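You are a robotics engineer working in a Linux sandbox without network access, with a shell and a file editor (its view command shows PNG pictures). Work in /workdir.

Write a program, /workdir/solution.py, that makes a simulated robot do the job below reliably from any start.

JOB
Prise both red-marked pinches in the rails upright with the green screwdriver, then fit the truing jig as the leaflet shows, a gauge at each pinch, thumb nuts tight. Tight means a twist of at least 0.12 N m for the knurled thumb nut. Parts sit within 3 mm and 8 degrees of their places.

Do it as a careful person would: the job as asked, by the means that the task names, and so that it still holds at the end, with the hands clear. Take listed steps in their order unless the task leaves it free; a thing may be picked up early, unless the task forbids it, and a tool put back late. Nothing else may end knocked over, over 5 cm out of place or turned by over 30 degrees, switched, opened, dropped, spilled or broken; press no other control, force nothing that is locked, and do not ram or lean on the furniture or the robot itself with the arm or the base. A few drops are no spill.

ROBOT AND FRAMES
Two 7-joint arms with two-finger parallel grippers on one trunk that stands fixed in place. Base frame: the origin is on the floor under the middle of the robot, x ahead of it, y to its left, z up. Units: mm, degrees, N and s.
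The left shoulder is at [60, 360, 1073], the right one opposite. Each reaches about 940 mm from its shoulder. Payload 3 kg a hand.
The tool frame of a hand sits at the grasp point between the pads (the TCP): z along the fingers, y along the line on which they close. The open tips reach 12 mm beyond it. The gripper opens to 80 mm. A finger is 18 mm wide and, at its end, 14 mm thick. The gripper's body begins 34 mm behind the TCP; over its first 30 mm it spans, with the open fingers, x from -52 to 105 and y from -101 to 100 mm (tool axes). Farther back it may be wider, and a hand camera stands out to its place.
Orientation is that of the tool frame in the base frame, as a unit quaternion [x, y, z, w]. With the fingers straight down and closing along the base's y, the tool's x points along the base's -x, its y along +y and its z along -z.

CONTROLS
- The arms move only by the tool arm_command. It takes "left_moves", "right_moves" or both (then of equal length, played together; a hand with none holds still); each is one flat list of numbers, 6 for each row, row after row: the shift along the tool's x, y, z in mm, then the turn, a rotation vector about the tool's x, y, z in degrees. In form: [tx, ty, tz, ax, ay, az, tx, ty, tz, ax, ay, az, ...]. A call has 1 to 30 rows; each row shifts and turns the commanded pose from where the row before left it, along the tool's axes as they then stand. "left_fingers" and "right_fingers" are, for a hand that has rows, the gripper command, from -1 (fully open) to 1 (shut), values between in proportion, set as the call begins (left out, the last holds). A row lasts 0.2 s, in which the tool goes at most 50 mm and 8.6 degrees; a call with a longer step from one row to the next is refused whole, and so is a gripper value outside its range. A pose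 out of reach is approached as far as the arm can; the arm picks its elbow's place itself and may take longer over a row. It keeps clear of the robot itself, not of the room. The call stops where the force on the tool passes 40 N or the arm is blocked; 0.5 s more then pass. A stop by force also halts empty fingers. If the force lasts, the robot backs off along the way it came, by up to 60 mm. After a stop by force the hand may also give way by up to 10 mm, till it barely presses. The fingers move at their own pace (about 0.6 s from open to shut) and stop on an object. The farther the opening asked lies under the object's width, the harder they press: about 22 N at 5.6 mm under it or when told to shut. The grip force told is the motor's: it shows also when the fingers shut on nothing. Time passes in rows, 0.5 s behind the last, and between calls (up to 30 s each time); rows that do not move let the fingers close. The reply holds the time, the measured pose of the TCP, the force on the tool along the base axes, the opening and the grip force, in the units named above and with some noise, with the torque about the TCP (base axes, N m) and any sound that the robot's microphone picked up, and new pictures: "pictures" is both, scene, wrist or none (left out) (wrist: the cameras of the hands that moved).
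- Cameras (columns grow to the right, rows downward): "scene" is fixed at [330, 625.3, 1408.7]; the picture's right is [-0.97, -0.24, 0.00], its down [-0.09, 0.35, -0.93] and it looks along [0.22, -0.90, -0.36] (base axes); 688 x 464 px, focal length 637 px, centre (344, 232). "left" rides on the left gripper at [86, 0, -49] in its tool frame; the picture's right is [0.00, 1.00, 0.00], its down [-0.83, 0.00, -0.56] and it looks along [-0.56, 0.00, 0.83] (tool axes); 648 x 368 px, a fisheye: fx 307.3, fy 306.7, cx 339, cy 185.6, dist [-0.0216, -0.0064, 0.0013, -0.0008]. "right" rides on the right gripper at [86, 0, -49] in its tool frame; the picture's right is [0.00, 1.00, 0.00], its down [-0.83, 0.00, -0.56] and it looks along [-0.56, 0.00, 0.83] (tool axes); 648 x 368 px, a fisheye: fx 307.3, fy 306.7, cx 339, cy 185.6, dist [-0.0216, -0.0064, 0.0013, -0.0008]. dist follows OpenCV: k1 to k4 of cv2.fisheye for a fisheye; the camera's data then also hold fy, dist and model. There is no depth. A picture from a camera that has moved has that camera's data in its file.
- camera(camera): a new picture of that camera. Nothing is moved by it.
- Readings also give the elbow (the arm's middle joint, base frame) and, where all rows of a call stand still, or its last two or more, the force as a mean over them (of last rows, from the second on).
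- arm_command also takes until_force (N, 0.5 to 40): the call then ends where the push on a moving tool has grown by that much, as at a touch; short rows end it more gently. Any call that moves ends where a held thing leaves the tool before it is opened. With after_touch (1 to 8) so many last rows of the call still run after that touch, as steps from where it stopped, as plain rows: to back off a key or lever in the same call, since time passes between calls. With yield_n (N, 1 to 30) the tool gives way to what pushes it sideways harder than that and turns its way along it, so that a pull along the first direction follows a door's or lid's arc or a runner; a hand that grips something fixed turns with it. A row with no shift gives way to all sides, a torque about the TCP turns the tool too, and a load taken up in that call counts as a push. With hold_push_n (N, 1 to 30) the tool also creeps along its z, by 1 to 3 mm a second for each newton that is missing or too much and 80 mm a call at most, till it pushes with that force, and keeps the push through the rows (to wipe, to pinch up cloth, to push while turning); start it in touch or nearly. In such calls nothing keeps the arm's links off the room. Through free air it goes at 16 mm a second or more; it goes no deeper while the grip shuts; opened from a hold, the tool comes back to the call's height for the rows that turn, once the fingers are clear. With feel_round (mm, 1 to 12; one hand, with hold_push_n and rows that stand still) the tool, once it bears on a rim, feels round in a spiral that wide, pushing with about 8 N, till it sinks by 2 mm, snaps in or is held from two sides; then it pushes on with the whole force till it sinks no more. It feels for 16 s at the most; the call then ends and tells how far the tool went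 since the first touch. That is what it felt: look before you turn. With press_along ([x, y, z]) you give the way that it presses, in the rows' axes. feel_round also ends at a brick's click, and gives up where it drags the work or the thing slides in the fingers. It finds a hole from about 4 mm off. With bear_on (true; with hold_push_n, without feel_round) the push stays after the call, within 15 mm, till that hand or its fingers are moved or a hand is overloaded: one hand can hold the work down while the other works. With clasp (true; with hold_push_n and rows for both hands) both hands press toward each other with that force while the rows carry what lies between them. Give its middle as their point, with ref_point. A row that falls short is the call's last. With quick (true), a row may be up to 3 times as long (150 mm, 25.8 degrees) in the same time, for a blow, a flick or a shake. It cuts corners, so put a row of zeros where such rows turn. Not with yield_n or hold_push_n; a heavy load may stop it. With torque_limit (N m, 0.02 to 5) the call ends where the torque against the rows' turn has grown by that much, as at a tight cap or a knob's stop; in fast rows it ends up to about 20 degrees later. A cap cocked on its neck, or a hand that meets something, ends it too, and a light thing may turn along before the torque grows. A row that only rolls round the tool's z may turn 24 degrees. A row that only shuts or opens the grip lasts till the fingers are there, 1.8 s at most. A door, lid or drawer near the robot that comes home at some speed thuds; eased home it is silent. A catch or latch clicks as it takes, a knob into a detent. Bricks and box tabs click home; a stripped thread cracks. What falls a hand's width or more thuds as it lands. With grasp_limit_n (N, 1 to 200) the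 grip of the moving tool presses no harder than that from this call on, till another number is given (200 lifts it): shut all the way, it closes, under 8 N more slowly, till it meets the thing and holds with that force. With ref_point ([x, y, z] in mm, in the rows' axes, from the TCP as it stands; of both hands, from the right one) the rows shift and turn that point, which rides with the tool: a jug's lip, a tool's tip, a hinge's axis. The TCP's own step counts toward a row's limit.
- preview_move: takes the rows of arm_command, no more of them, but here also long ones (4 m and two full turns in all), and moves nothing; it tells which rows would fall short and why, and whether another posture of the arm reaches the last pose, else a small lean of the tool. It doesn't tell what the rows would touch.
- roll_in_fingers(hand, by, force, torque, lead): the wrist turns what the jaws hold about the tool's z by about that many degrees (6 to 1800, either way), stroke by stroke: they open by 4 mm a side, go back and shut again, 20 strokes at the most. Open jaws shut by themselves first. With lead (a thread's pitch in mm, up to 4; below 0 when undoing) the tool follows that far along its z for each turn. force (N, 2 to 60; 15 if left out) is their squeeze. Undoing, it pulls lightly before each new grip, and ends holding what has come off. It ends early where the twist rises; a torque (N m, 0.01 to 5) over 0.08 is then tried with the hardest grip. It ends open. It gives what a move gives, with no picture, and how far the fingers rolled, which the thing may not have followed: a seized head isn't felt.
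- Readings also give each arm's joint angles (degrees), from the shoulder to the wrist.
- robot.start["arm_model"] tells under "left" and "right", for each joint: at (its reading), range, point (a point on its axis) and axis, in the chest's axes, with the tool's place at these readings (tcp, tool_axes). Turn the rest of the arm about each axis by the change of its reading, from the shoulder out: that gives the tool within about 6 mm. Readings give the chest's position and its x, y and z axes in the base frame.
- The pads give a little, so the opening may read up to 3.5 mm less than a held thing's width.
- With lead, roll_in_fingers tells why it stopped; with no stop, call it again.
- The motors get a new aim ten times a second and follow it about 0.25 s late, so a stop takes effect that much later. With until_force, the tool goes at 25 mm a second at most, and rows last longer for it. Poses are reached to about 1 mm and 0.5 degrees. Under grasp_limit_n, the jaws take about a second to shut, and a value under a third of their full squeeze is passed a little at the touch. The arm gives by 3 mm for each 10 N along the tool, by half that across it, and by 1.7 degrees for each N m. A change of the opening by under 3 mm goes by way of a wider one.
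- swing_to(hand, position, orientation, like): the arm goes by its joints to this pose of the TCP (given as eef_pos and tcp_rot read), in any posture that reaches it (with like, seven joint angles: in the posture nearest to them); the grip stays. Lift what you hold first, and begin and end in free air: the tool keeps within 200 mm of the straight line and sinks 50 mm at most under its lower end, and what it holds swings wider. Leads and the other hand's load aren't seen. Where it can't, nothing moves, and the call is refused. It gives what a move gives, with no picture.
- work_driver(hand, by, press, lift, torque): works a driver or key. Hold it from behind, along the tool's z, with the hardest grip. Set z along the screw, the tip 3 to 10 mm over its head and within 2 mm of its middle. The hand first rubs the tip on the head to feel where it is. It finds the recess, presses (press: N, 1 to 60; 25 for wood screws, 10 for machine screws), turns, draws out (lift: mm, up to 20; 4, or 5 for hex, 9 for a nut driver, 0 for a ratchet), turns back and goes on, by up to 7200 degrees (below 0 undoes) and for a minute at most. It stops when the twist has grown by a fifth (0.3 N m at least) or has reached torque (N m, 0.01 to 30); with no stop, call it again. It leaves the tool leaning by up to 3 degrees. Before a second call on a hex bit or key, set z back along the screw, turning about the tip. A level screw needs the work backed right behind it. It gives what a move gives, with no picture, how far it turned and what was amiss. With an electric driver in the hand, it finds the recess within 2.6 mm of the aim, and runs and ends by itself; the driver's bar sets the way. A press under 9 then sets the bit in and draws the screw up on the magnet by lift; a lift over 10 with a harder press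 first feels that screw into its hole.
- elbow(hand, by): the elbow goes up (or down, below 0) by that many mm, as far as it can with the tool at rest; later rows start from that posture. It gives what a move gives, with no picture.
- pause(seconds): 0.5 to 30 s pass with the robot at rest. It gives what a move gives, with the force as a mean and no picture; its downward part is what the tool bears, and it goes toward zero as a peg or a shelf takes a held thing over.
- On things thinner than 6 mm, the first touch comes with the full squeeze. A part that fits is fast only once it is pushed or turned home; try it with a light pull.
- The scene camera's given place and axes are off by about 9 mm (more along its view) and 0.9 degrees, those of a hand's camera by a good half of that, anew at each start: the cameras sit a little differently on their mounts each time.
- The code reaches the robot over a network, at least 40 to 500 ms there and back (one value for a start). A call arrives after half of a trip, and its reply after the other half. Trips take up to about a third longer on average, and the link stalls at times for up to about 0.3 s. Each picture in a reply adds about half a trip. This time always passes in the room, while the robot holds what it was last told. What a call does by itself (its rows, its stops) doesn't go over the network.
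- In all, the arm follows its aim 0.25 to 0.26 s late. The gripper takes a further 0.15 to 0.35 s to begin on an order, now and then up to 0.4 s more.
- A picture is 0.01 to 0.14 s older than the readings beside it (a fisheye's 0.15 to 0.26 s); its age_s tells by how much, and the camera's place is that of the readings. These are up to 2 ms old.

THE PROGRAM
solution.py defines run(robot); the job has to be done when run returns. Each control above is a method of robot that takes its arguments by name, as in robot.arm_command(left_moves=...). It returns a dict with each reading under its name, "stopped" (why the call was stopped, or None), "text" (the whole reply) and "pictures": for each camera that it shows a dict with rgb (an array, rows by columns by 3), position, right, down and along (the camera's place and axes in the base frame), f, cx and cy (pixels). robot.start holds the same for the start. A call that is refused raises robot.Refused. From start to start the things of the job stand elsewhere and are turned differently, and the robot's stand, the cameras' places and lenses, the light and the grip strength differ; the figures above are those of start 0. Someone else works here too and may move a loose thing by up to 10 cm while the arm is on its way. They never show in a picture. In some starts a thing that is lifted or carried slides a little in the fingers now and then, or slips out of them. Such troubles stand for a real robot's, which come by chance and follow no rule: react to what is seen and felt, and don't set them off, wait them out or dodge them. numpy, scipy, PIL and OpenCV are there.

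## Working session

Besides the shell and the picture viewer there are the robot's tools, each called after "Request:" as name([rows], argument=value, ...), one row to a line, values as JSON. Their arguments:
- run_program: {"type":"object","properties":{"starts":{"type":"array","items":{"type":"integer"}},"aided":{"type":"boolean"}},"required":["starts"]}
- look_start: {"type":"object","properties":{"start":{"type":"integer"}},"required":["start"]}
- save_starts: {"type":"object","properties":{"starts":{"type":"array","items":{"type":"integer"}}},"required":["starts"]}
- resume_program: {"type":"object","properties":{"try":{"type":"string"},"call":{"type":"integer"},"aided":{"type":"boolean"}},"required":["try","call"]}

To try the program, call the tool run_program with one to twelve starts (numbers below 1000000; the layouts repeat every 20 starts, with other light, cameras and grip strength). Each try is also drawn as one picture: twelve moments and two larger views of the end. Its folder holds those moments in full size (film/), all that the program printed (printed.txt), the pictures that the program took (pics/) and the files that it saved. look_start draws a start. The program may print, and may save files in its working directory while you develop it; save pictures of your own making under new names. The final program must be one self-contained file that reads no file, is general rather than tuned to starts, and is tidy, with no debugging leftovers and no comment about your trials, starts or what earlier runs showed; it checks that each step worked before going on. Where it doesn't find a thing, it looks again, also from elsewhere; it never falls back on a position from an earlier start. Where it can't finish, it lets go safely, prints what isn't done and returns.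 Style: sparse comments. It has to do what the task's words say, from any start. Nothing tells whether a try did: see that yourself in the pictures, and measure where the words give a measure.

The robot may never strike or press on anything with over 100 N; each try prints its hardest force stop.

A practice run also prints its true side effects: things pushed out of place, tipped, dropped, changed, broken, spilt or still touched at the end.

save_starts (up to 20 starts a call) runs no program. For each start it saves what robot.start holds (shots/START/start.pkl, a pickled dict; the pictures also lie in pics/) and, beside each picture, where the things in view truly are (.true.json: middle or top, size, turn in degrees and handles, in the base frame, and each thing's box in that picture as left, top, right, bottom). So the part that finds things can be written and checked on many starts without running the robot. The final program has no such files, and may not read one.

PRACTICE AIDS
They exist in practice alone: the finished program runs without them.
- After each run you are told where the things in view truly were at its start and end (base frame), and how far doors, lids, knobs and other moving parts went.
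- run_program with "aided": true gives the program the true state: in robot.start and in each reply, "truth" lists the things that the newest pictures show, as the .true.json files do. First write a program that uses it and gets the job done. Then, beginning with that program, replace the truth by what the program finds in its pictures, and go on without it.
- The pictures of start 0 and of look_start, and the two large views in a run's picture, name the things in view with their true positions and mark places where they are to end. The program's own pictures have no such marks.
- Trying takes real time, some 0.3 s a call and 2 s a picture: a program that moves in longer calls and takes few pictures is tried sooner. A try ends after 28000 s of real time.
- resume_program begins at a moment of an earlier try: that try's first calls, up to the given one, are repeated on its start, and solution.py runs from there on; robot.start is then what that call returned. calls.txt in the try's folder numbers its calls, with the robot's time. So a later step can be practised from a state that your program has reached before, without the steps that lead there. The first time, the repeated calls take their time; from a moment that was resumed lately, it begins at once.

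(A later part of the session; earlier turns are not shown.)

```bash
cd /workdir; cat src/a_base.py src/b_shot.py src/c_space.py src/d_arm.py
```

```text
"""Prises both pinches in the rails upright and fits the truing jig."""
import collections
import itertools
import math

import cv2
import numpy as np
from scipy.optimize import least_squares
from scipy.spatial import cKDTree
from scipy.spatial.transform import Rotation

X, Y, Z = np.eye(3)
DOWN = np.diag([-1.0, 1.0, -1.0])
LENS = np.array([86.0, 0.0, -49.0])
GAZE = np.array([-0.5629, 0.0, 0.8266])


class Trouble(Exception):
    pass


def turn(axis, degrees):
    return Rotation.from_rotvec(np.radians(degrees) * np.asarray(axis, float)).as_matrix()


def turn_vector(R):
    return np.degrees(Rotation.from_matrix(R).as_rotvec())


def unit(v):
    return v / (np.linalg.norm(v, axis=-1, keepdims=True) + 1e-12)


def swing(a, b):
    """The shortest rotation that takes direction a to direction b."""
    c = np.cross(a, b)
    return turn(unit(c), math.degrees(math.atan2(np.linalg.norm(c), a @ b)))


def heading(v):
    return math.degrees(math.atan2(v[1], v[0]))


def slope(axis):
    return math.degrees(math.acos(min(1.0, abs(axis[2]))))


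def grid(*axes):
    return np.stack(np.meshgrid(*axes, indexing='ij'), -1).reshape(-1, len(axes))


def steps(a, b, step):
    return np.linspace(a, b, int(math.ceil(abs(b - a) / step)) + 1)


def spokes(count):
    a = np.arange(count) * 2 * np.pi / count
    return np.c_[np.cos(a), np.sin(a), np.zeros(count)]


class Pose:
    def __init__(self, p, R=None):
        self.p = np.array(p, float)
        self.R = np.eye(3) if R is None else np.array(R, float)

    def __call__(self, points):
        return np.asarray(points, float) @ self.R.T + self.p

    def __matmul__(self, other):
        return Pose(self(other.p), self.R @ other.R)

    def inverse(self):
        return Pose(-self.p @ self.R, self.R.T)

    def local(self, points):
        return (np.asarray(points, float) - self.p) @ self.R

    def shifted(self, d):
        return Pose(self.p + d, self.R)

    def swung(self, Q, about):
        return Pose(about + Q @ (self.p - about), Q @ self.R)


def flat_pose(x, y, z, yaw):
    return Pose([x, y, z], turn(Z, yaw))


def hand_turn(yaw, pitch=0.0):
    """Fingers down; at yaw 0 the camera is on the robot's side, and pitch lifts it."""
    return turn(Z, yaw) @ turn(Y, pitch) @ DOWN


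# ---------------------------------------------------------------- pictures

def ramp(v, a, b):
    return np.clip((v - a) / (b - a), 0, 1)


def band(v, a, b, c, d):
    return ramp(v, a, b) * ramp(v, d, c)


# How well hue, saturation and value fit each colour.
COLOURS = {
    'red': lambda h, s, v: ramp(np.abs((h + 178) % 360 - 180), 22, 14) * ramp(s, 0.22, 0.38) * ramp(v, 25, 45),
    'brass': lambda h, s, v: np.maximum(band(h, 22, 30, 58, 68) * ramp(s + v / 1300, 0.64, 0.73) * ramp(v, 15, 30),
                                        0.6 * ramp(v, 205, 220) * np.maximum(ramp(s, 0.15, 0.1), ramp(h, 46, 52))),
    'wood': lambda h, s, v: band(h, 15, 25, 48, 58) * band(s, 0.12, 0.25, 0.68, 0.85) * ramp(v, 40, 70),
    'green': lambda h, s, v: band(h, 65, 85, 160, 180) * ramp(s, 0.1, 0.22) * ramp(v, 12, 25),
    'blue': lambda h, s, v: band(h, 185, 200, 230, 245) * ramp(s, 0.18, 0.32) * ramp(v, 25, 45),
    'white': lambda h, s, v: ramp(s, 0.38, 0.26) * ramp(v, 70, 120),
    'steel': lambda h, s, v: ramp(s, 0.5, 0.3) * ramp(v, 25, 60),
    'black': lambda h, s, v: ramp(s * v, 34, 18) * ramp(v, 170, 120),
}


def sample(image, uv):
    flat = np.asarray(uv, np.float32).reshape(-1, 2)
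    padded = np.zeros((len(flat) // 512 + 1, 512, 2), np.float32)
    padded.reshape(-1, 2)[:len(flat)] = flat
    values = cv2.remap(image, padded, None, cv2.INTER_LINEAR).reshape(-1, *image.shape[2:])
    return values[:len(flat)].reshape(np.shape(uv)[:-1] + image.shape[2:]).astype(np.float32)


class Shot:
    """A picture of a hand's camera."""

    def __init__(self, data, arm):
        self.arm, self.lens, self.rgb = arm, data, np.asarray(data['rgb'], np.uint8)
        self.tool, self.opening = arm.tool, arm.opening
        axes = Rotation.from_matrix(np.array([data['right'], data['down'], data['along']]).T)
        self.given = Pose(data['position'], axes.as_matrix())
        self.remount()

    def mounted(self, mount):
        return self.given @ Pose(mount[:3], turn(mount[3:], 1))

    def remount(self):
        c = self.lens
        self.eye, self.maps = self.mounted(self.arm.mount), {}
        self.open = np.zeros(self.rgb.shape[:2], np.uint8)
        cv2.circle(self.open, (round(c['cx']), round(c['cy'])), round(1.03 * c['f']), 1, -1)
        self.open[[0, -1]] = self.open[:, [0, -1]] = 0
        for (low, high), side in itertools.product(FINGER, (-1, 1)):
            P = box_points(np.array(low) - 1.0, np.array(high) + 1.0, 9) + Y * self.opening / 2
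            outline = self.project(self.tool(P * [1, side, 1]))
            cv2.fillConvexPoly(self.open, cv2.convexHull(outline.astype(np.int32)), 0)

    def project(self, points, eye=None):
        return self.pixels((eye or self.eye).local(points))

    def pixels(self, Q):
        c, k = self.lens, [float(v) for v in self.lens['dist']]
        r = np.sqrt(Q[..., 0] ** 2 + Q[..., 1] ** 2 + 1e-9)
        t = np.arctan2(r, Q[..., 2])
        t2 = np.minimum(t * t, 2.0)
        s = t * (1 + t2 * (k[0] + t2 * (k[1] + t2 * (k[2] + t2 * k[3])))) / r
        return np.stack([c['cx'] + c['f'] * s * Q[..., 0], c['cy'] + c['fy'] * s * Q[..., 1]], -1)

    def shows(self, points):
        return sample(self.open, self.project(points)) > 0

    def worth(self, points):
        """How good a view this is of the points: near, from above, and not hidden by the fingers."""
        ray = self.eye.p - points
        distance = np.linalg.norm(ray, axis=-1)
        return self.shows(points) * ramp(ray[..., 2] / distance, 0.5, 0.9) * (200 / distance) ** 2

    def plan(self, image, frame, xs, ys, z=0.0):
        """The image as seen square on to a plane of the frame; rows follow x."""
        return sample(image, self.project(frame(grid(xs, ys, [z]))).reshape(len(xs), len(ys), 2))

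    def colour(self, name):
        if name not in self.maps:
            hsv = cv2.cvtColor(cv2.GaussianBlur(self.rgb * self.arm.balance, (0, 0), 0.6), cv2.COLOR_RGB2HSV)
            self.maps[name] = np.uint8(255 * COLOURS[name](*cv2.split(hsv)) * self.open)
        return self.maps[name]

    def edges(self, blur=0):
        """Edges of any contrast, as the cosine and sine of twice their normal's angle."""
        if blur not in self.maps:
            if blur:
                self.maps[blur] = cv2.GaussianBlur(self.edges(), (0, 0), blur) * math.hypot(1, blur)
            else:
                image = cv2.GaussianBlur(self.rgb.astype(np.float32), (0, 0), 0.7)
                gx, gy = cv2.Scharr(image, -1, 1, 0) / 32, cv2.Scharr(image, -1, 0, 1) / 32
                xx, xy, yy = (gx * gx).mean(2), (gx * gy).mean(2), (gy * gy).mean(2)
                level = cv2.dilate(xx + yy, np.ones((5, 5), np.uint8)) + (0.6 + 0.012 * image.mean(2)) ** 2
                self.maps[0] = np.dstack([xx - yy, 2 * xy]) * (self.open / level)[..., None]
        return self.maps[blur]


# ---------------------------------------------------------------- free space

def box_points(low, high, step):
    P = grid(*[steps(a, b, step) for a, b in zip(low, high)])
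    return P[((P == low) | (P == high)).any(1)]


def drum_points(radius, low, high, step=2.5):
    return np.vstack([spokes(int(2 * np.pi * r / step) + 4) * r + Z * z for z in steps(low, high, step)
                      for r in (steps(radius, 1, step) if z in (low, high) else [radius])])


def box_distance(P, low, high):
    q = np.maximum(low - P, P - high)
    return np.linalg.norm(np.maximum(q, 0), axis=-1) + np.minimum(q.max(-1), 0)


# The hand as boxes in the tool frame; a finger's y counts from its pad.
FINGER = np.array([([-9, 0, -6], [9, 14, 12]), ([-10, 0, -16], [10, 20, -6]), ([-10.5, 0, -36], [10.5, 27, -16])])
BODY = np.array([([-33, -101, -100], [33, 101, -34]), ([-52, -45, -100], [33, 45, -45]),
                 ([33, -12, -100], [75, 12, -45]), ([62, -20, -75], [84, 20, -35]), ([62, -20, -75], [97, 20, -44]),
                 ([62, -20, -75], [105, 20, -55]), ([-50, -55, -270], [55, 55, -100])], float)
CORNERS = grid([0, 1], [0, 1], [0, 1])


def finger_boxes(opening, closed=None):
    """The room that the fingers sweep between the two openings."""
    boxes = FINGER + np.outer([opening if closed is None else closed, opening], Y) / 2
    return np.vstack([boxes, np.sort(boxes * [1, -1, 1], axis=1)])


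class Space:
    """Points on the obstacles, over a floor and left of a wall."""

    def __init__(self, points, floor, wall):
        self.points, self.floor, self.wall = points, floor, wall

    def within(self, low, high):
        P = self.points
        for k in (2, 1, 0):
            P = P[(P[:, k] > low[k]) & (P[:, k] < high[k])]
        return Space(P, self.floor, self.wall)

    def gap(self, pose, boxes, limit):
        """How far the boxes, set at the pose, stay from everything, up to the limit."""
        ends = pose(boxes[:, CORNERS, [0, 1, 2]].reshape(-1, 3))
        low, high = ends.min(0), ends.max(0)
        P = pose.local(self.within(low - limit, high + limit).points)
        return min(low[2] - self.floor, low[1] - self.wall, *[box_distance(P, *box).min(initial=limit) for box in boxes])

    def finger_gap(self, tool, boxes):
        """Like gap, but the tips may come nearer to what is under them than to what is beside them."""
        below = self.gap(tool, boxes, 6)
        return min(4 * below, self.gap(tool.shifted(4 * Z), boxes, 6)) if below > 0 else below

    def line_gap(self, a, b, limit):
        P = self.within(np.minimum(a, b) - limit, np.maximum(a, b) + limit).points - a
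        along = np.clip(P @ (b - a) / ((b - a) @ (b - a)), 0, 1)
        return np.linalg.norm(P - np.outer(along, b - a), axis=1).min(initial=limit)


# ---------------------------------------------------------------- arms

STILL = np.zeros(6)


class Arm:
    """One arm. Its load is the Part that it holds, with the pose in the tool frame."""

    def __init__(self, robot, side):
        self.robot, self.side = robot, side
        self.sign = 1 if side == 'left' else -1
        self.reading = robot.start
        self.model = {name: np.array(value) for name, value in robot.start['arm_model'][side].items()}
        self.chest = Pose(robot.start['chest position'])
        self.shoulder = self.chest(self.model['point'][0])
        self.mount, self.balance = np.zeros(6), np.ones(3, np.float32)
        self.rest = Pose(self.shoulder + [270, 20 * self.sign, 227], DOWN)
        self.load = None

    def read(self, name):
        return np.array(self.reading[self.side + '_' + name], float)

    @property
    def tool(self):
        return Pose(self.read('eef_pos'), Rotation.from_quat(self.read('tcp_rot')).as_matrix())

    @property
    def opening(self):
        return float(self.read('opening'))

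    @property
    def held(self):
        return self.tool @ self.load.pose

    def holding_at(self, pose):
        return pose @ self.load.pose.inverse()

    def split(self, tool):
        """A pose as place, lean and yaw, the yaw wound as the last joint allows; and that joint's middle yaw."""
        lean = swing(-Z, tool.R[:, 2])
        yaw = heading(-(lean.T @ tool.R)[:, 0])
        middle = heading(tool.p - 207 * tool.R[:, 2] - self.shoulder) - 45 * self.sign
        return np.r_[tool.p, turn_vector(lean), middle + (yaw - middle + 180) % 360 - 180], middle

    def strain(self, tool):
        """Near 0 for an easy pose, over 1 for one that the arm can hardly take."""
        state, middle = self.split(tool)
        wrist = tool.local(self.shoulder) + 207 * Z
        reach = math.hypot(math.hypot(*wrist[:2]) - 88, wrist[2])
        return max((reach - 560) / 140, (330 - reach) / 110, (abs(state[6] - middle) - 105) / 45, 0)

    def effort(self, tool):
        """What it costs to go to the pose and to be there."""
        way = self.split(tool)[0] - self.split(self.tool)[0]
        return np.linalg.norm(way[:3]) / 300 + np.linalg.norm(way[3:]) / 120 + 3 * self.strain(tool) ** 2

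    def forearm(self, tool):
        """About where the wrist and the middle of the forearm would be."""
        wrist = tool(88 * unit(tool.local(self.shoulder) * [1, 1, 0]) - 207 * Z)
        line = 0.56 * (self.shoulder - wrist)
        up = unit(np.cross(line, np.cross(Z, line))) * math.sqrt(max(0.0, 393 ** 2 - line @ line))
        return wrist, wrist + 0.6 * (line + up)

    def gap(self, space, tool, limit, opening=None):
        """How far the hand, its load and the forearm would stay from everything."""
        boxes = np.vstack([BODY, finger_boxes(self.opening if opening is None else opening)])
        wrist, middle = self.forearm(tool)
        gap = min(space.gap(tool, boxes, limit), space.line_gap(wrist, middle, 60 + limit) - 60, wrist[1] - space.wall - 100)
        return min(gap, space.gap(tool @ self.load.pose, self.load.kind.boxes, limit)) if self.load else gap

    def linkage(self, angles):
        """The tool's pose, and each joint's place and axis, at these joint angles."""
        moved, places, axes = self.chest, [], []
        for point, axis, change in zip(self.model['point'], self.model['axis'], angles - self.model['at']):
            places.append(moved(point))
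            axes.append(moved.R @ axis)
            moved = moved @ Pose([0, 0, 0]).swung(turn(axis, change), point)
        return moved @ Pose(self.model['tcp'], self.model['tool_axes'].T), np.array(places), np.array(axes)

    def manages(self, space, path):
        """Whether the joints stay in range and the links clear, when the joints turn as little as the path allows."""
        angles, (low, high) = self.read('joint angles'), self.model['range'].T
        slack = min(4, (angles - low).min() - 1, (high - angles).min() - 1)
        for goal in path:
            for _ in range(2):
                tool, places, axes = self.linkage(angles)
                jacobian = np.vstack([np.cross(axes, tool.p - places).T / 300, axes.T])
                miss = np.r_[np.degrees(goal.p - tool.p) / 300, turn_vector(goal.R @ tool.R.T)]
                angles = angles + np.linalg.pinv(jacobian) @ miss
            elbow, wrist = places[3:5]
            if (angles < low + slack).any() or (angles > high - slack).any() or np.linalg.norm(miss) > 2:
                return False
            if min(elbow[1], wrist[1]) < space.wall + 95 or space.line_gap(wrist, (wrist + elbow) / 2, 60) < 60:
                return False
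        return True

    def raise_elbow(self):
        """The elbow strays sideways from move to move; this brings it back up."""
        shoulder, _, _, elbow, wrist, _, _ = self.linkage(self.read('joint angles'))[1]
        if abs((elbow - shoulder) @ unit(np.cross(wrist - shoulder, Z))) > 60:
            self.reading = self.robot.elbow(hand=self.side, by=200)
            note('elbow', self.side, elbow, self.read('elbow'), self.reading['stopped'])

    def points(self):
        hand = [self.tool(box_points(*box, 15)) for box in np.vstack([BODY, finger_boxes(self.opening)])]
        ball = 55 * unit(box_points([-1, -1, -1], [1, 1, 1], 0.7))
        forearm = [p + ball for p in np.linspace(*self.linkage(self.read('joint angles'))[1][3:5], 8)]
        return np.vstack(hand + forearm + ([self.held(self.load.kind.cloud)] if self.load else []))

    def between(self, a, b, step=45.0, degrees=8.0):
        u, v = self.split(a)[0], self.split(b)[0]
        d = v - u
        n = math.ceil(max(np.linalg.norm(d[:3]) / step, 1.05 * np.linalg.norm(d[3:]) / degrees, 1e-3))
        states = [u + d * (i + 1) / n for i in range(n)]
        return [Pose(s[:3], turn(s[3:6], 1) @ turn(Z, s[6]) @ DOWN) for s in states]

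    def through(self, stops, **pace):
        return [p for a, b in zip([self.tool] + stops, stops) for p in self.between(a, b, **pace)]

    def rows(self, poses):
        return [np.r_[a.local(b.p), turn_vector(a.R.T @ b.R)] for a, b in zip([self.tool] + poses, poses)]

    def command(self, rows, **options):
        options[self.side + '_moves'] = [float(v) for row in rows for v in row]
        self.reading = self.robot.arm_command(**options)
        return self.reading['stopped']

    def follow(self, stops, still=2, step=45.0, degrees=8.0, **options):
        """Moves through the stops in straight lines, dwelling at corners; returns why it ended early, if it did."""
        poses = self.through([stop for stop in stops for _ in range(2)][:-1], step=step, degrees=degrees)
        while len(poses) + still > 30:
            count = min(30, len(poses) - 1)
            if self.command(self.rows(poses[:count]), **options):
                return self.reading['stopped']
            poses = self.between(self.tool, poses[count], step, degrees) + poses[count + 1:]
        return self.command(self.rows(poses) + [STILL] * still, **options)

    def settle(self, tool, within=0.6, tries=5):
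        """Goes to a nearby pose, and corrects until it is there."""
        for _ in range(tries):
            miss, twist = self.tool.p - tool.p, np.linalg.norm(turn_vector(self.tool.R.T @ tool.R))
            if max(np.hypot(*miss[:2]), abs(miss[2]) / 2, twist) < within or self.follow([tool], step=12, degrees=4):
                return

    def probe(self, tool, force=4):
        """Goes gently toward the pose; tells whether it touched something on the way."""
        return bool(self.follow([tool], still=1, step=4, until_force=force))

    def press(self, force, direction, rows=(STILL,) * 6, **options):
        return self.command(rows, hold_push_n=force, press_along=[float(v) for v in direction @ self.tool.R], **options)

    def grip(self, opening):
        self.command([STILL] * 5, **{self.side + '_fingers': float(np.clip(1 - opening / 40, -1, 1))})
        return self.opening

    def reaches(self, stops):
        rows = self.rows(self.through(stops, step=150, degrees=30)[:30])
        reply = self.robot.preview_move(**{self.side + '_moves': [float(v) for row in rows for v in row]})
        return not any('would fall short' in key for key in reply)

    def shoot(self):
        return Shot(self.robot.camera(camera=self.side)['pictures'][self.side], self)
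```

```bash
cd /workdir; cat src/e_cal.py src/f_shape.py src/g_things.py
```

```text
# ---------------------------------------------------------------- calibration

STRIPES = grid([-25, 25], [-85, 85], [0])


def yellowness(shot):
    return shot.rgb @ np.float32([0.5, 0.5, -1])


def stripe_spots(shot, plate):
    """Pairs of a stripe's middle on the plate and its pixel, for the stripes in plain view."""
    xs, ys = steps(-55, 55, 0.5), steps(-135, 135, 0.5)
    r, g, b = np.moveaxis(shot.plan(shot.rgb, plate, xs, ys), -1, 0)
    mask = ((r + g) / 2 - b > 0.13 * (r + g + b) + 8) & (g > 0.68 * r)
    _, _, stats, middles = cv2.connectedComponentsWithStats(mask.astype(np.uint8))
    for (_, _, length, width, area), (column, row) in zip(stats[1:], middles[1:]):
        spot = np.array([xs[0] + row / 2, ys[0] + column / 2, 0])
        stripe = STRIPES[np.argmin(np.linalg.norm(STRIPES - spot, axis=1))]
        if 68 < length < 96 and width < 24 and 600 < area < 1400:
            yield stripe, shot.project(plate(spot))


def stripe_edges(spread):
    along = [[s * (3 + spread), t, 0, s, 0, 0] for s in (-1, 1) for t in np.linspace(-17, 17, 7)]
    ends = [[t, s * (20 + spread), 0, 0, s, 0] for s in (-1, 1) for t in (-1.5, 0, 1.5)]
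    edges = np.array(along + ends)
    return (STRIPES[:, None] + edges[:, :3]).reshape(-1, 3), np.tile(edges[:, 3:], (4, 1))


def measure_stripes(shot, plate):
    """Where the stripes' edges truly lie in the picture: which were seen, pixels and normals."""
    P, N = stripe_edges(0)
    uv = shot.project(plate(P))
    t = unit(shot.project(plate(P + 0.1 * np.cross(N, Z))) - uv)
    n = np.c_[t[:, 1], -t[:, 0]]
    n *= np.sign(((shot.project(plate(P + 0.1 * N)) - uv) * n).sum(1))[:, None]
    across = uv[:, None] + np.linspace(-3.5, 3.5, 29)[:, None] * n[:, None]
    v = sample(yellowness(shot), across)
    inner, outer = v[:, :3].mean(1), v[:, -3:].mean(1)
    shift = ((v.mean(1) - outer) / np.maximum(inner - outer, 1) - 0.5) * 7.25
    seen = (inner > 35) & (outer < -0.06 * inner) & (np.abs(shift) < 2) & shot.shows(plate(P))
    return seen, uv + n * shift[:, None], n


def calibrate(shots, plate):
    """Fits the cameras' mounts and the plate's pose to the plate's yellow stripes."""
    arms = list(dict.fromkeys(s.arm for s in shots))
    x = np.r_[plate.p, heading(plate.R[:, 0]), 0, np.concatenate([a.mount for a in arms])]

    def seen_at(x, shot, points):
        mount = x[5:].reshape(-1, 6)[arms.index(shot.arm)]
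        return shot.project(flat_pose(*x[:4])(points), shot.mounted(mount))

    def spot_errors(x):
        return [seen_at(x, s, stripe) - uv for s, stripe, uv in found]

    def edge_errors(x):
        P = stripe_edges(x[4])[0]
        return [((seen_at(x, s, P) - uv) * n).sum(1)[seen] for s, seen, uv, n in found]

    for errors in (spot_errors, spot_errors, edge_errors, edge_errors):
        if errors is spot_errors:
            found = [(s, *pair) for s in shots for pair in stripe_spots(s, plate)]
        else:
            found = [(s, *measure_stripes(s, plate)) for s in shots]
        prior = np.r_[0, 0, 0, 0, 1, np.tile([0.03] * 3 + [0.5] * 3, len(arms))]
        fit = least_squares(lambda x: np.concatenate(errors(x) + [x * prior]), x, loss='soft_l1', f_scale=0.3)
        x, plate = fit.x, flat_pose(*fit.x[:4])
        for arm, mount in zip(arms, x[5:].reshape(-1, 6)):
            arm.mount = mount
        for shot in shots:
            shot.remount()
    views = [sum(s.arm is arm and seen.sum() > 15 for s, seen, _, _ in found) for arm in arms]
    return plate, min(views) >= 4 and np.median(np.abs(fit.fun)) < 0.3


def balance_colours(arm, shots, plate):
    """Takes the colour cast out of an arm's pictures, by the grey of the mat round the plate."""
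    mat = plate(grid([-120, -95, -70, 70], steps(-140, 140, 10), [-12]))
    shots = [shot for shot in shots if shot.arm is arm]
    seen = np.vstack([sample(shot.rgb, shot.project(mat[shot.worth(mat) > 0])) for shot in shots]) + 1
    arm.balance = np.float32(np.median(seen.mean(1, keepdims=True) / seen, 0))
    for shot in shots:
        shot.maps = {}


# ---------------------------------------------------------------- shapes and their fit to pictures

class Shape:
    """Samples of a thing's edges (point, tangent, two face normals, rounded) and coloured faces.

    outline names a colour that must end at the thing's outline.
    """

    def __init__(self, outline=None):
        self.lines = np.zeros((0, 13), np.float32)
        self.faces, self.outline = {}, outline

    def line(self, P, T, A, B, rounded=False):
        rows = np.hstack([*np.broadcast_arrays(P, T, A, B), np.full((len(P), 1), rounded)])
        self.lines = np.vstack([self.lines, rows]).astype(np.float32)

    def face(self, colour, P, N, weight=1.0):
        rows = np.hstack([*np.broadcast_arrays(P, N), np.full((len(P), 1), weight)])
        self.faces[colour] = np.vstack([self.faces.get(colour, rows[:0]), rows]).astype(np.float32)

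    def circle(self, radius, z, up, count, middle=(0, 0), outer=False):
        out = spokes(count)
        self.line(out * radius + [*middle, z], np.cross(Z, out), Z * up, out if outer else Z * up)

    def drum(self, radius, low, high, count, colour, bevel=0.0):
        out = spokes(count)
        for z, up in ((low, -1), (high, 1)):
            self.circle(radius - bevel, z, up, count, outer=True)
        for z in (0.7 * low + 0.3 * high, 0.3 * low + 0.7 * high):
            self.line(out * radius + Z * z, Z, out @ turn(Z, 180 / count), out @ turn(Z, -180 / count), True)
        self.face(colour, out[::2] * radius + Z * (low + high) / 2, out[::2])

    def box(self, low, high, step, colour, hidden=None, paint=None):
        """A box, less its side whose normal is hidden; paint is the spacing of its colour samples."""
        bounds, E = np.array([low, high], float), np.eye(3)
        inner = lambda k, gap: (lambda v: (v[1:] + v[:-1]) / 2)(steps(*bounds[:, k], gap))
        sides = [(k, s, E[k] * (2 * s - 1)) for k in range(3) for s in (0, 1)]
        sides = [side for side in sides if hidden is None or side[2] @ hidden < 1]
        for (i, s, A), (j, t, B) in itertools.combinations(sides, 2):
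            if i != j:
                k = 3 - i - j
                self.line(E[i] * bounds[s, i] + E[j] * bounds[t, j] + np.outer(inner(k, step), E[k]), E[k], A, B)
        for i, s, N in sides:
            self.face(colour, grid(*[[bounds[s, i]] if k == i else inner(k, paint or 2 * step) for k in range(3)]), N)

    def fit(self, p, R, shots, blur=0):
        """For each pose, how well edges and colours agree with the shots, each from 0 to 1."""
        totals = np.zeros((6, len(p)))
        P, T, A, B, rounded = np.split(self.lines, [3, 6, 9, 12], axis=1)
        for shot in shots:
            Q = (shot.eye.R.T @ R).astype(np.float32)
            t = shot.eye.local(p).astype(np.float32)
            eye = -np.einsum('hi,hij->hj', t, Q)
            facing = lambda P, N: eye @ N.T - (P * N).sum(1) > 0
            moved = lambda V: (Q.reshape(-1, 3) @ V.T).reshape(len(p), 3, -1).transpose(0, 2, 1)
            a, b = facing(P, A), facing(P, B)
            h, k = np.nonzero(np.where(rounded.T > 0, a ^ b, a | b))
            points = moved(P)[h, k] + t[h]
            uv = shot.pixels(points)
            dx, dy = (shot.pixels(points + 0.5 * moved(T)[h, k]) - uv).T
            c, s = sample(shot.edges(blur), uv).T
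            length = dx * dx + dy * dy + 1e-9
            weight = np.sqrt(length)
            totals[0] += np.bincount(h, weight * (c * (dy * dy - dx * dx) - 2 * s * dx * dy) / length, len(p))
            totals[1] += np.bincount(h, weight, len(p))
            for colour, rows in self.faces.items():
                h, k = np.nonzero(facing(rows[:, :3], rows[:, 3:6]))
                value = sample(shot.colour(colour), shot.pixels(moved(rows[:, :3])[h, k] + t[h])) / 255
                totals[2] += np.bincount(h, value * rows[k, 6], len(p))
                totals[3] += np.bincount(h, np.maximum(rows[k, 6], 0), len(p))
            if self.outline:
                h, k = np.nonzero(a ^ b)
                value = sample(shot.colour(self.outline), shot.pixels(moved(P + 3.5 * unit(A + B))[h, k] + t[h])) / 255
                totals[4] += np.bincount(h, value, len(p))
                totals[5] += np.bincount(h, None, len(p))
        edge, inside, outside = totals[::2] / (totals[1::2] + 1e-6)
        return edge, inside - outside if self.faces else np.ones(len(p))

    def score(self, p, R, shots, blur=0):
        parts = [self.fit(p[i:i + 1500], R[i:i + 1500], shots, blur) for i in range(0, len(p), 1500)]
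        edge, colour = np.hstack(parts)
        return edge + 0.6 * (colour - 1)

    def refine(self, pose, shots, spread, blurs=(2, 2, 1, 1, 1, 0, 0, 0, 0, 0), count=120, axes=np.eye(3)):
        """Climbs from the pose to a better one; spread is the first step along and about each of the axes."""
        random = np.random.default_rng(0)
        mean, scatter = np.zeros(6), np.diag(np.square(spread, dtype=float))
        poses = lambda D: (pose.p + D[:, :3] @ axes.T, turn(D[:, 3:] @ axes.T, 1) @ pose.R)
        for blur in blurs:
            D = random.multivariate_normal(np.zeros(6), scatter, count)
            best = D[np.argsort(-self.score(*poses(mean + D), shots, blur))[:count // 8]]
            mean, scatter = mean + best.mean(0), 0.3 * scatter + 0.7 * best.T @ best / len(best)
        p, R = poses(mean[None])
        return self.score(p, R, shots)[0], Pose(p[0], R[0])

    def search(self, places, turns, shots, spread, tries=3, blur=2):
        """The best fit that grows from any of the places in any of the turns."""
        p, R = np.repeat(places, len(turns), 0), np.tile(turns, (len(places), 1, 1))
        scores = self.score(p, R, shots, blur).reshape(len(places), len(turns))
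        starts = [Pose(places[scores[:, k].argmax()], turns[k]) for k in np.argsort(-scores.max(0))[:tries]]
        fits = [self.refine(s, shots, spread, (blur, 2, 1, 1, 0), 80) for s in starts]
        return self.refine(max(fits, key=lambda f: f[0])[1], shots, np.array(spread) / 3, (1, 0, 0, 0, 0, 0))


def yaw_turns(angles):
    return np.array([turn(Z, a) for a in angles])


# ---------------------------------------------------------------- the things of the job
# The plate's frame has its origin on top of the plate, midway between the studs, and y along the rails.

MAT, WALL = -12.0, -580.0
RAIL_TOP = 17.5
STUD_TOP = 47.0
STUDS = np.array([[-23.0, 0, 0], [23.0, 0, 0]])
PINCH = 85.0
PITCH, TIGHT = 1.25, 0.2
BOARD = np.array([85.0, 68.0, 19.0])
TRAY = np.array([222.0, 332.0, 10.5])
POST = np.array([19.0, 19.0, 108.0])
DRIVER_LENGTH, SHAFT_LENGTH = 205.0, 100.0


def halo(shape, colour, half, z, gap, step):
    """Samples round a rectangle where its colour should have ended."""
    P = box_points([-half[0] - gap, -half[1] - gap, z], [half[0] + gap, half[1] + gap, z], step)
    shape.face(colour, P[(np.abs(P[:, :2]) > half[:2]).any(1)], Z, -1)


def plate_shape():
    shape = Shape()
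    shape.box([-45, -140, MAT], [45, 140, 0], 25, 'blue', -Z, 300)
    shape.faces.clear()
    shape.face('blue', grid([-37, 37], steps(-130, 130, 20), [0]), Z)
    halo(shape, 'blue', np.array([45, 140]), MAT, 14, 30)
    return shape


def board_shape():
    shape = Shape()
    shape.box(BOARD * [-1, -1, 0], BOARD, 12, 'wood', -Z, 25)
    halo(shape, 'wood', BOARD, BOARD[2], 20, 30)
    return shape


def tray_shape():
    shape = Shape()
    for k, s in itertools.product((0, 1), (-1, 1)):
        out, along = np.eye(3)[k] * s, np.eye(3)[1 - k]
        P = out * TRAY[k] + np.outer(steps(-TRAY[1 - k], TRAY[1 - k], 15), along)
        shape.line(P, along, -out, -out)
        shape.line(P + 8 * out + TRAY[2] * Z, along, Z, Z)
        shape.face('green', P + 4 * out + TRAY[2] * Z, Z)
    return shape


def leaflet_sheet(up, across):
    u = grid(up, across)
    return np.c_[u[:, 0] * 193 / 328, u[:, 1], u[:, 0] * 265 / 328]


def leaflet_shape():
    """The sheet on its easel; the origin is the middle of its foot."""
    shape, rise = Shape(), leaflet_sheet([1.0], [0.0])[0]
    front = np.cross(rise, Y)
    shape.line(leaflet_sheet([2.0], steps(-205, 205, 15)), Y, Z, Z)
    shape.line(leaflet_sheet(steps(10, 150, 15), [-210, 210]), rise, front, front)
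    shape.face('white', leaflet_sheet([6.0], steps(-200, 200, 20)), front)
    shape.face('white', leaflet_sheet(steps(10, 130, 20), [-205, 205]), front)
    shape.face('white', leaflet_sheet([0.0], steps(-200, 200, 20)) - 12 * X, Z, -1)
    shape.face('white', leaflet_sheet(steps(0, 40, 8), [-225, 225]), Z, -1)
    return shape


def stand_shape():
    """The stand with the screwdriver in it; the origin is on the mat."""
    shape = Shape()
    shape.box(POST * [-1, -1, 0] + 6 * Z, POST, 10, 'wood', -Z)
    shape.line(np.vstack([grid([30], steps(-25, 25, 10), [6]), grid([-30], steps(-25, 25, 10), [6])]), Y, Z, Z)
    shape.line(np.vstack([grid(steps(-25, 25, 10), [30], [6]), grid(steps(-25, 25, 10), [-30], [6])]), X, Z, Z)
    out = spokes(8) @ turn(Z, 22.5)
    for z in steps(148, 198, 8):
        shape.line(out * 15 + Z * z, Z, out @ turn(Z, 22.5), out @ turn(Z, -22.5), True)
    for z in (118, 138, 163, 188, 203):
        shape.face('green', spokes(8) * 10 + Z * z, spokes(8))
    return shape


class Kind:
    """A kind of part. Its frame lies in the middle of what the fingers grip, with z up when it is fitted."""

    def __init__(self, name, count, half, colour, least, hole=0.0, bevel=0.0):
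        self.name, self.count, self.half, self.least = name, count, np.array(half, float), least
        self.round, self.boxes = half[0] == half[1], np.array([[-self.half, self.half]])
        self.shape = Shape(colour if colour in ('brass', 'red') else None)
        x, y, z = half
        if self.round:
            self.shape.drum(x, -z, z, 24, colour, bevel)
            for up in (-1, 1):
                self.shape.circle(hole, z * up, up, 16)
            self.cloud = drum_points(x, -z, z)
        else:
            self.cloud = box_points(-self.half, self.half, 2.5)
        self.body = self.cloud

    def paint_ends(self, colour, radius):
        for up in (-1, 1):
            self.shape.face(colour, spokes(12) * radius + Z * up * self.half[2], Z * up)


def make_kinds():
    spacer = Kind('spacer', 4, (10, 10, 4), 'black', 0.28, 6.0, 0.25)
    spacer.paint_ends('black', 8.1)

    nut = Kind('thumb nut', 2, (11, 11, 7.5), 'brass', 0.05, 4.5, 0.6)
    nut.paint_ends('brass', 7.7)

    roller = Kind('roller', 2, (17.5, 17.5, 5.5), 'steel', 0.3, 6.0)
    roller.paint_ends('red', 11.8)
    roller.paint_ends('red', 12.2)
    for radius, up in itertools.product((9.0, 14.0), (-1, 1)):
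        roller.shape.circle(radius, 5.5 * up, up, 20)

    gauge = Kind('gauge', 2, (20, 8, 7), 'brass', 0.17)
    gauge.shape.box([-19.7, -7.7, -6.3], [19.7, 7.7, 7.1], 4, 'brass')
    tongue = Shape()
    tongue.box([-19.7, -2.8, -19.7], [19.7, 2.8, -7], 4, 'brass', Z)
    for rows in (tongue.lines[:, 6:9], tongue.lines[:, 9:12], tongue.faces['brass'][:, 3:6]):
        rows[:, 2] -= 0.8 * np.abs(rows[:, 1])
    gauge.shape.lines = np.vstack([gauge.shape.lines, tongue.lines])
    gauge.shape.face('brass', tongue.faces['brass'][:, :3], tongue.faces['brass'][:, 3:6])
    gauge.boxes = np.vstack([gauge.boxes, [([-20, -3, -20], [20, 3, -7])]])
    gauge.cloud = np.vstack([box_points(*box, 2.5) for box in gauge.boxes])

    bridge = Kind('bridge', 1, (36, 12, 4.5), 'red', 0.4)
    for up, side in itertools.product((-1, 1), (-1, 1)):
        bridge.shape.line(grid(steps(-27, 27, 4), [12 * side], [4.5 * up]), X, Z * up, Y * side)
        bridge.shape.line(grid([36 * side], [-3, 0, 3], [4.5 * up]), Y, Z * up, X * side)
        bridge.shape.circle(4.4, 4.5 * up, up, 12, (23 * side, 0))
        bridge.shape.face('red', grid([-32, -14, -5, 5, 14, 32], [6 * side], [4.5 * up]), Z * up)
        bridge.shape.face('red', grid(up * np.array([6, 18]), [12 * side], [0]), Y * side)
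    return spacer, roller, nut, gauge, bridge


def make_driver():
    """The screwdriver's frame lies at its tip, with z up the shaft and x across the blade."""
    driver = Kind('screwdriver', 1, (15, 15, DRIVER_LENGTH / 2), 'green', 0.25)
    driver.boxes = np.array([([-4, -4, 0], [4, 4, SHAFT_LENGTH]), ([-14, -14, SHAFT_LENGTH], [14, 14, DRIVER_LENGTH])])
    driver.cloud = np.vstack([box_points(*box, 3) for box in driver.boxes])
    driver.shape, out = Shape(), spokes(24)
    for z in steps(32, SHAFT_LENGTH - 5, 5):
        driver.shape.line(out * 3.5 + Z * z, Z, out @ turn(Z, 7.5), out @ turn(Z, -7.5), True)
    for x, y in grid([-1, 1], [-1, 1]):
        z = steps(1, 25, 2)
        edge = np.c_[np.full(len(z), 4 * x), y * (0.4 + z / 9), z]
        driver.shape.line(edge, unit(edge[1] - edge[0]), X * x, Y * y, True)
    driver.shape.line(grid([-2.5, 0, 2.5], [0], [0]), X, Y, -Y)
    return driver


KINDS = SPACER, ROLLER, NUT, GAUGE, BRIDGE = make_kinds()
DRIVER = make_driver()


class Part:
    def __init__(self, kind, pose, score=0.0):
        self.kind, self.pose, self.score = kind, pose, score
        self.fitted = self.threaded = False
        self.steady = self.misses = self.width = 0

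    @property
    def margin(self):
        """By how much the score passes what is needed; straight edges on the mat resemble a spacer on edge."""
        return self.score - self.kind.least - 0.1 * (self.kind is SPACER and slope(self.pose.R[:, 2]) > 30)

    def points(self):
        return self.pose(self.kind.cloud)
```

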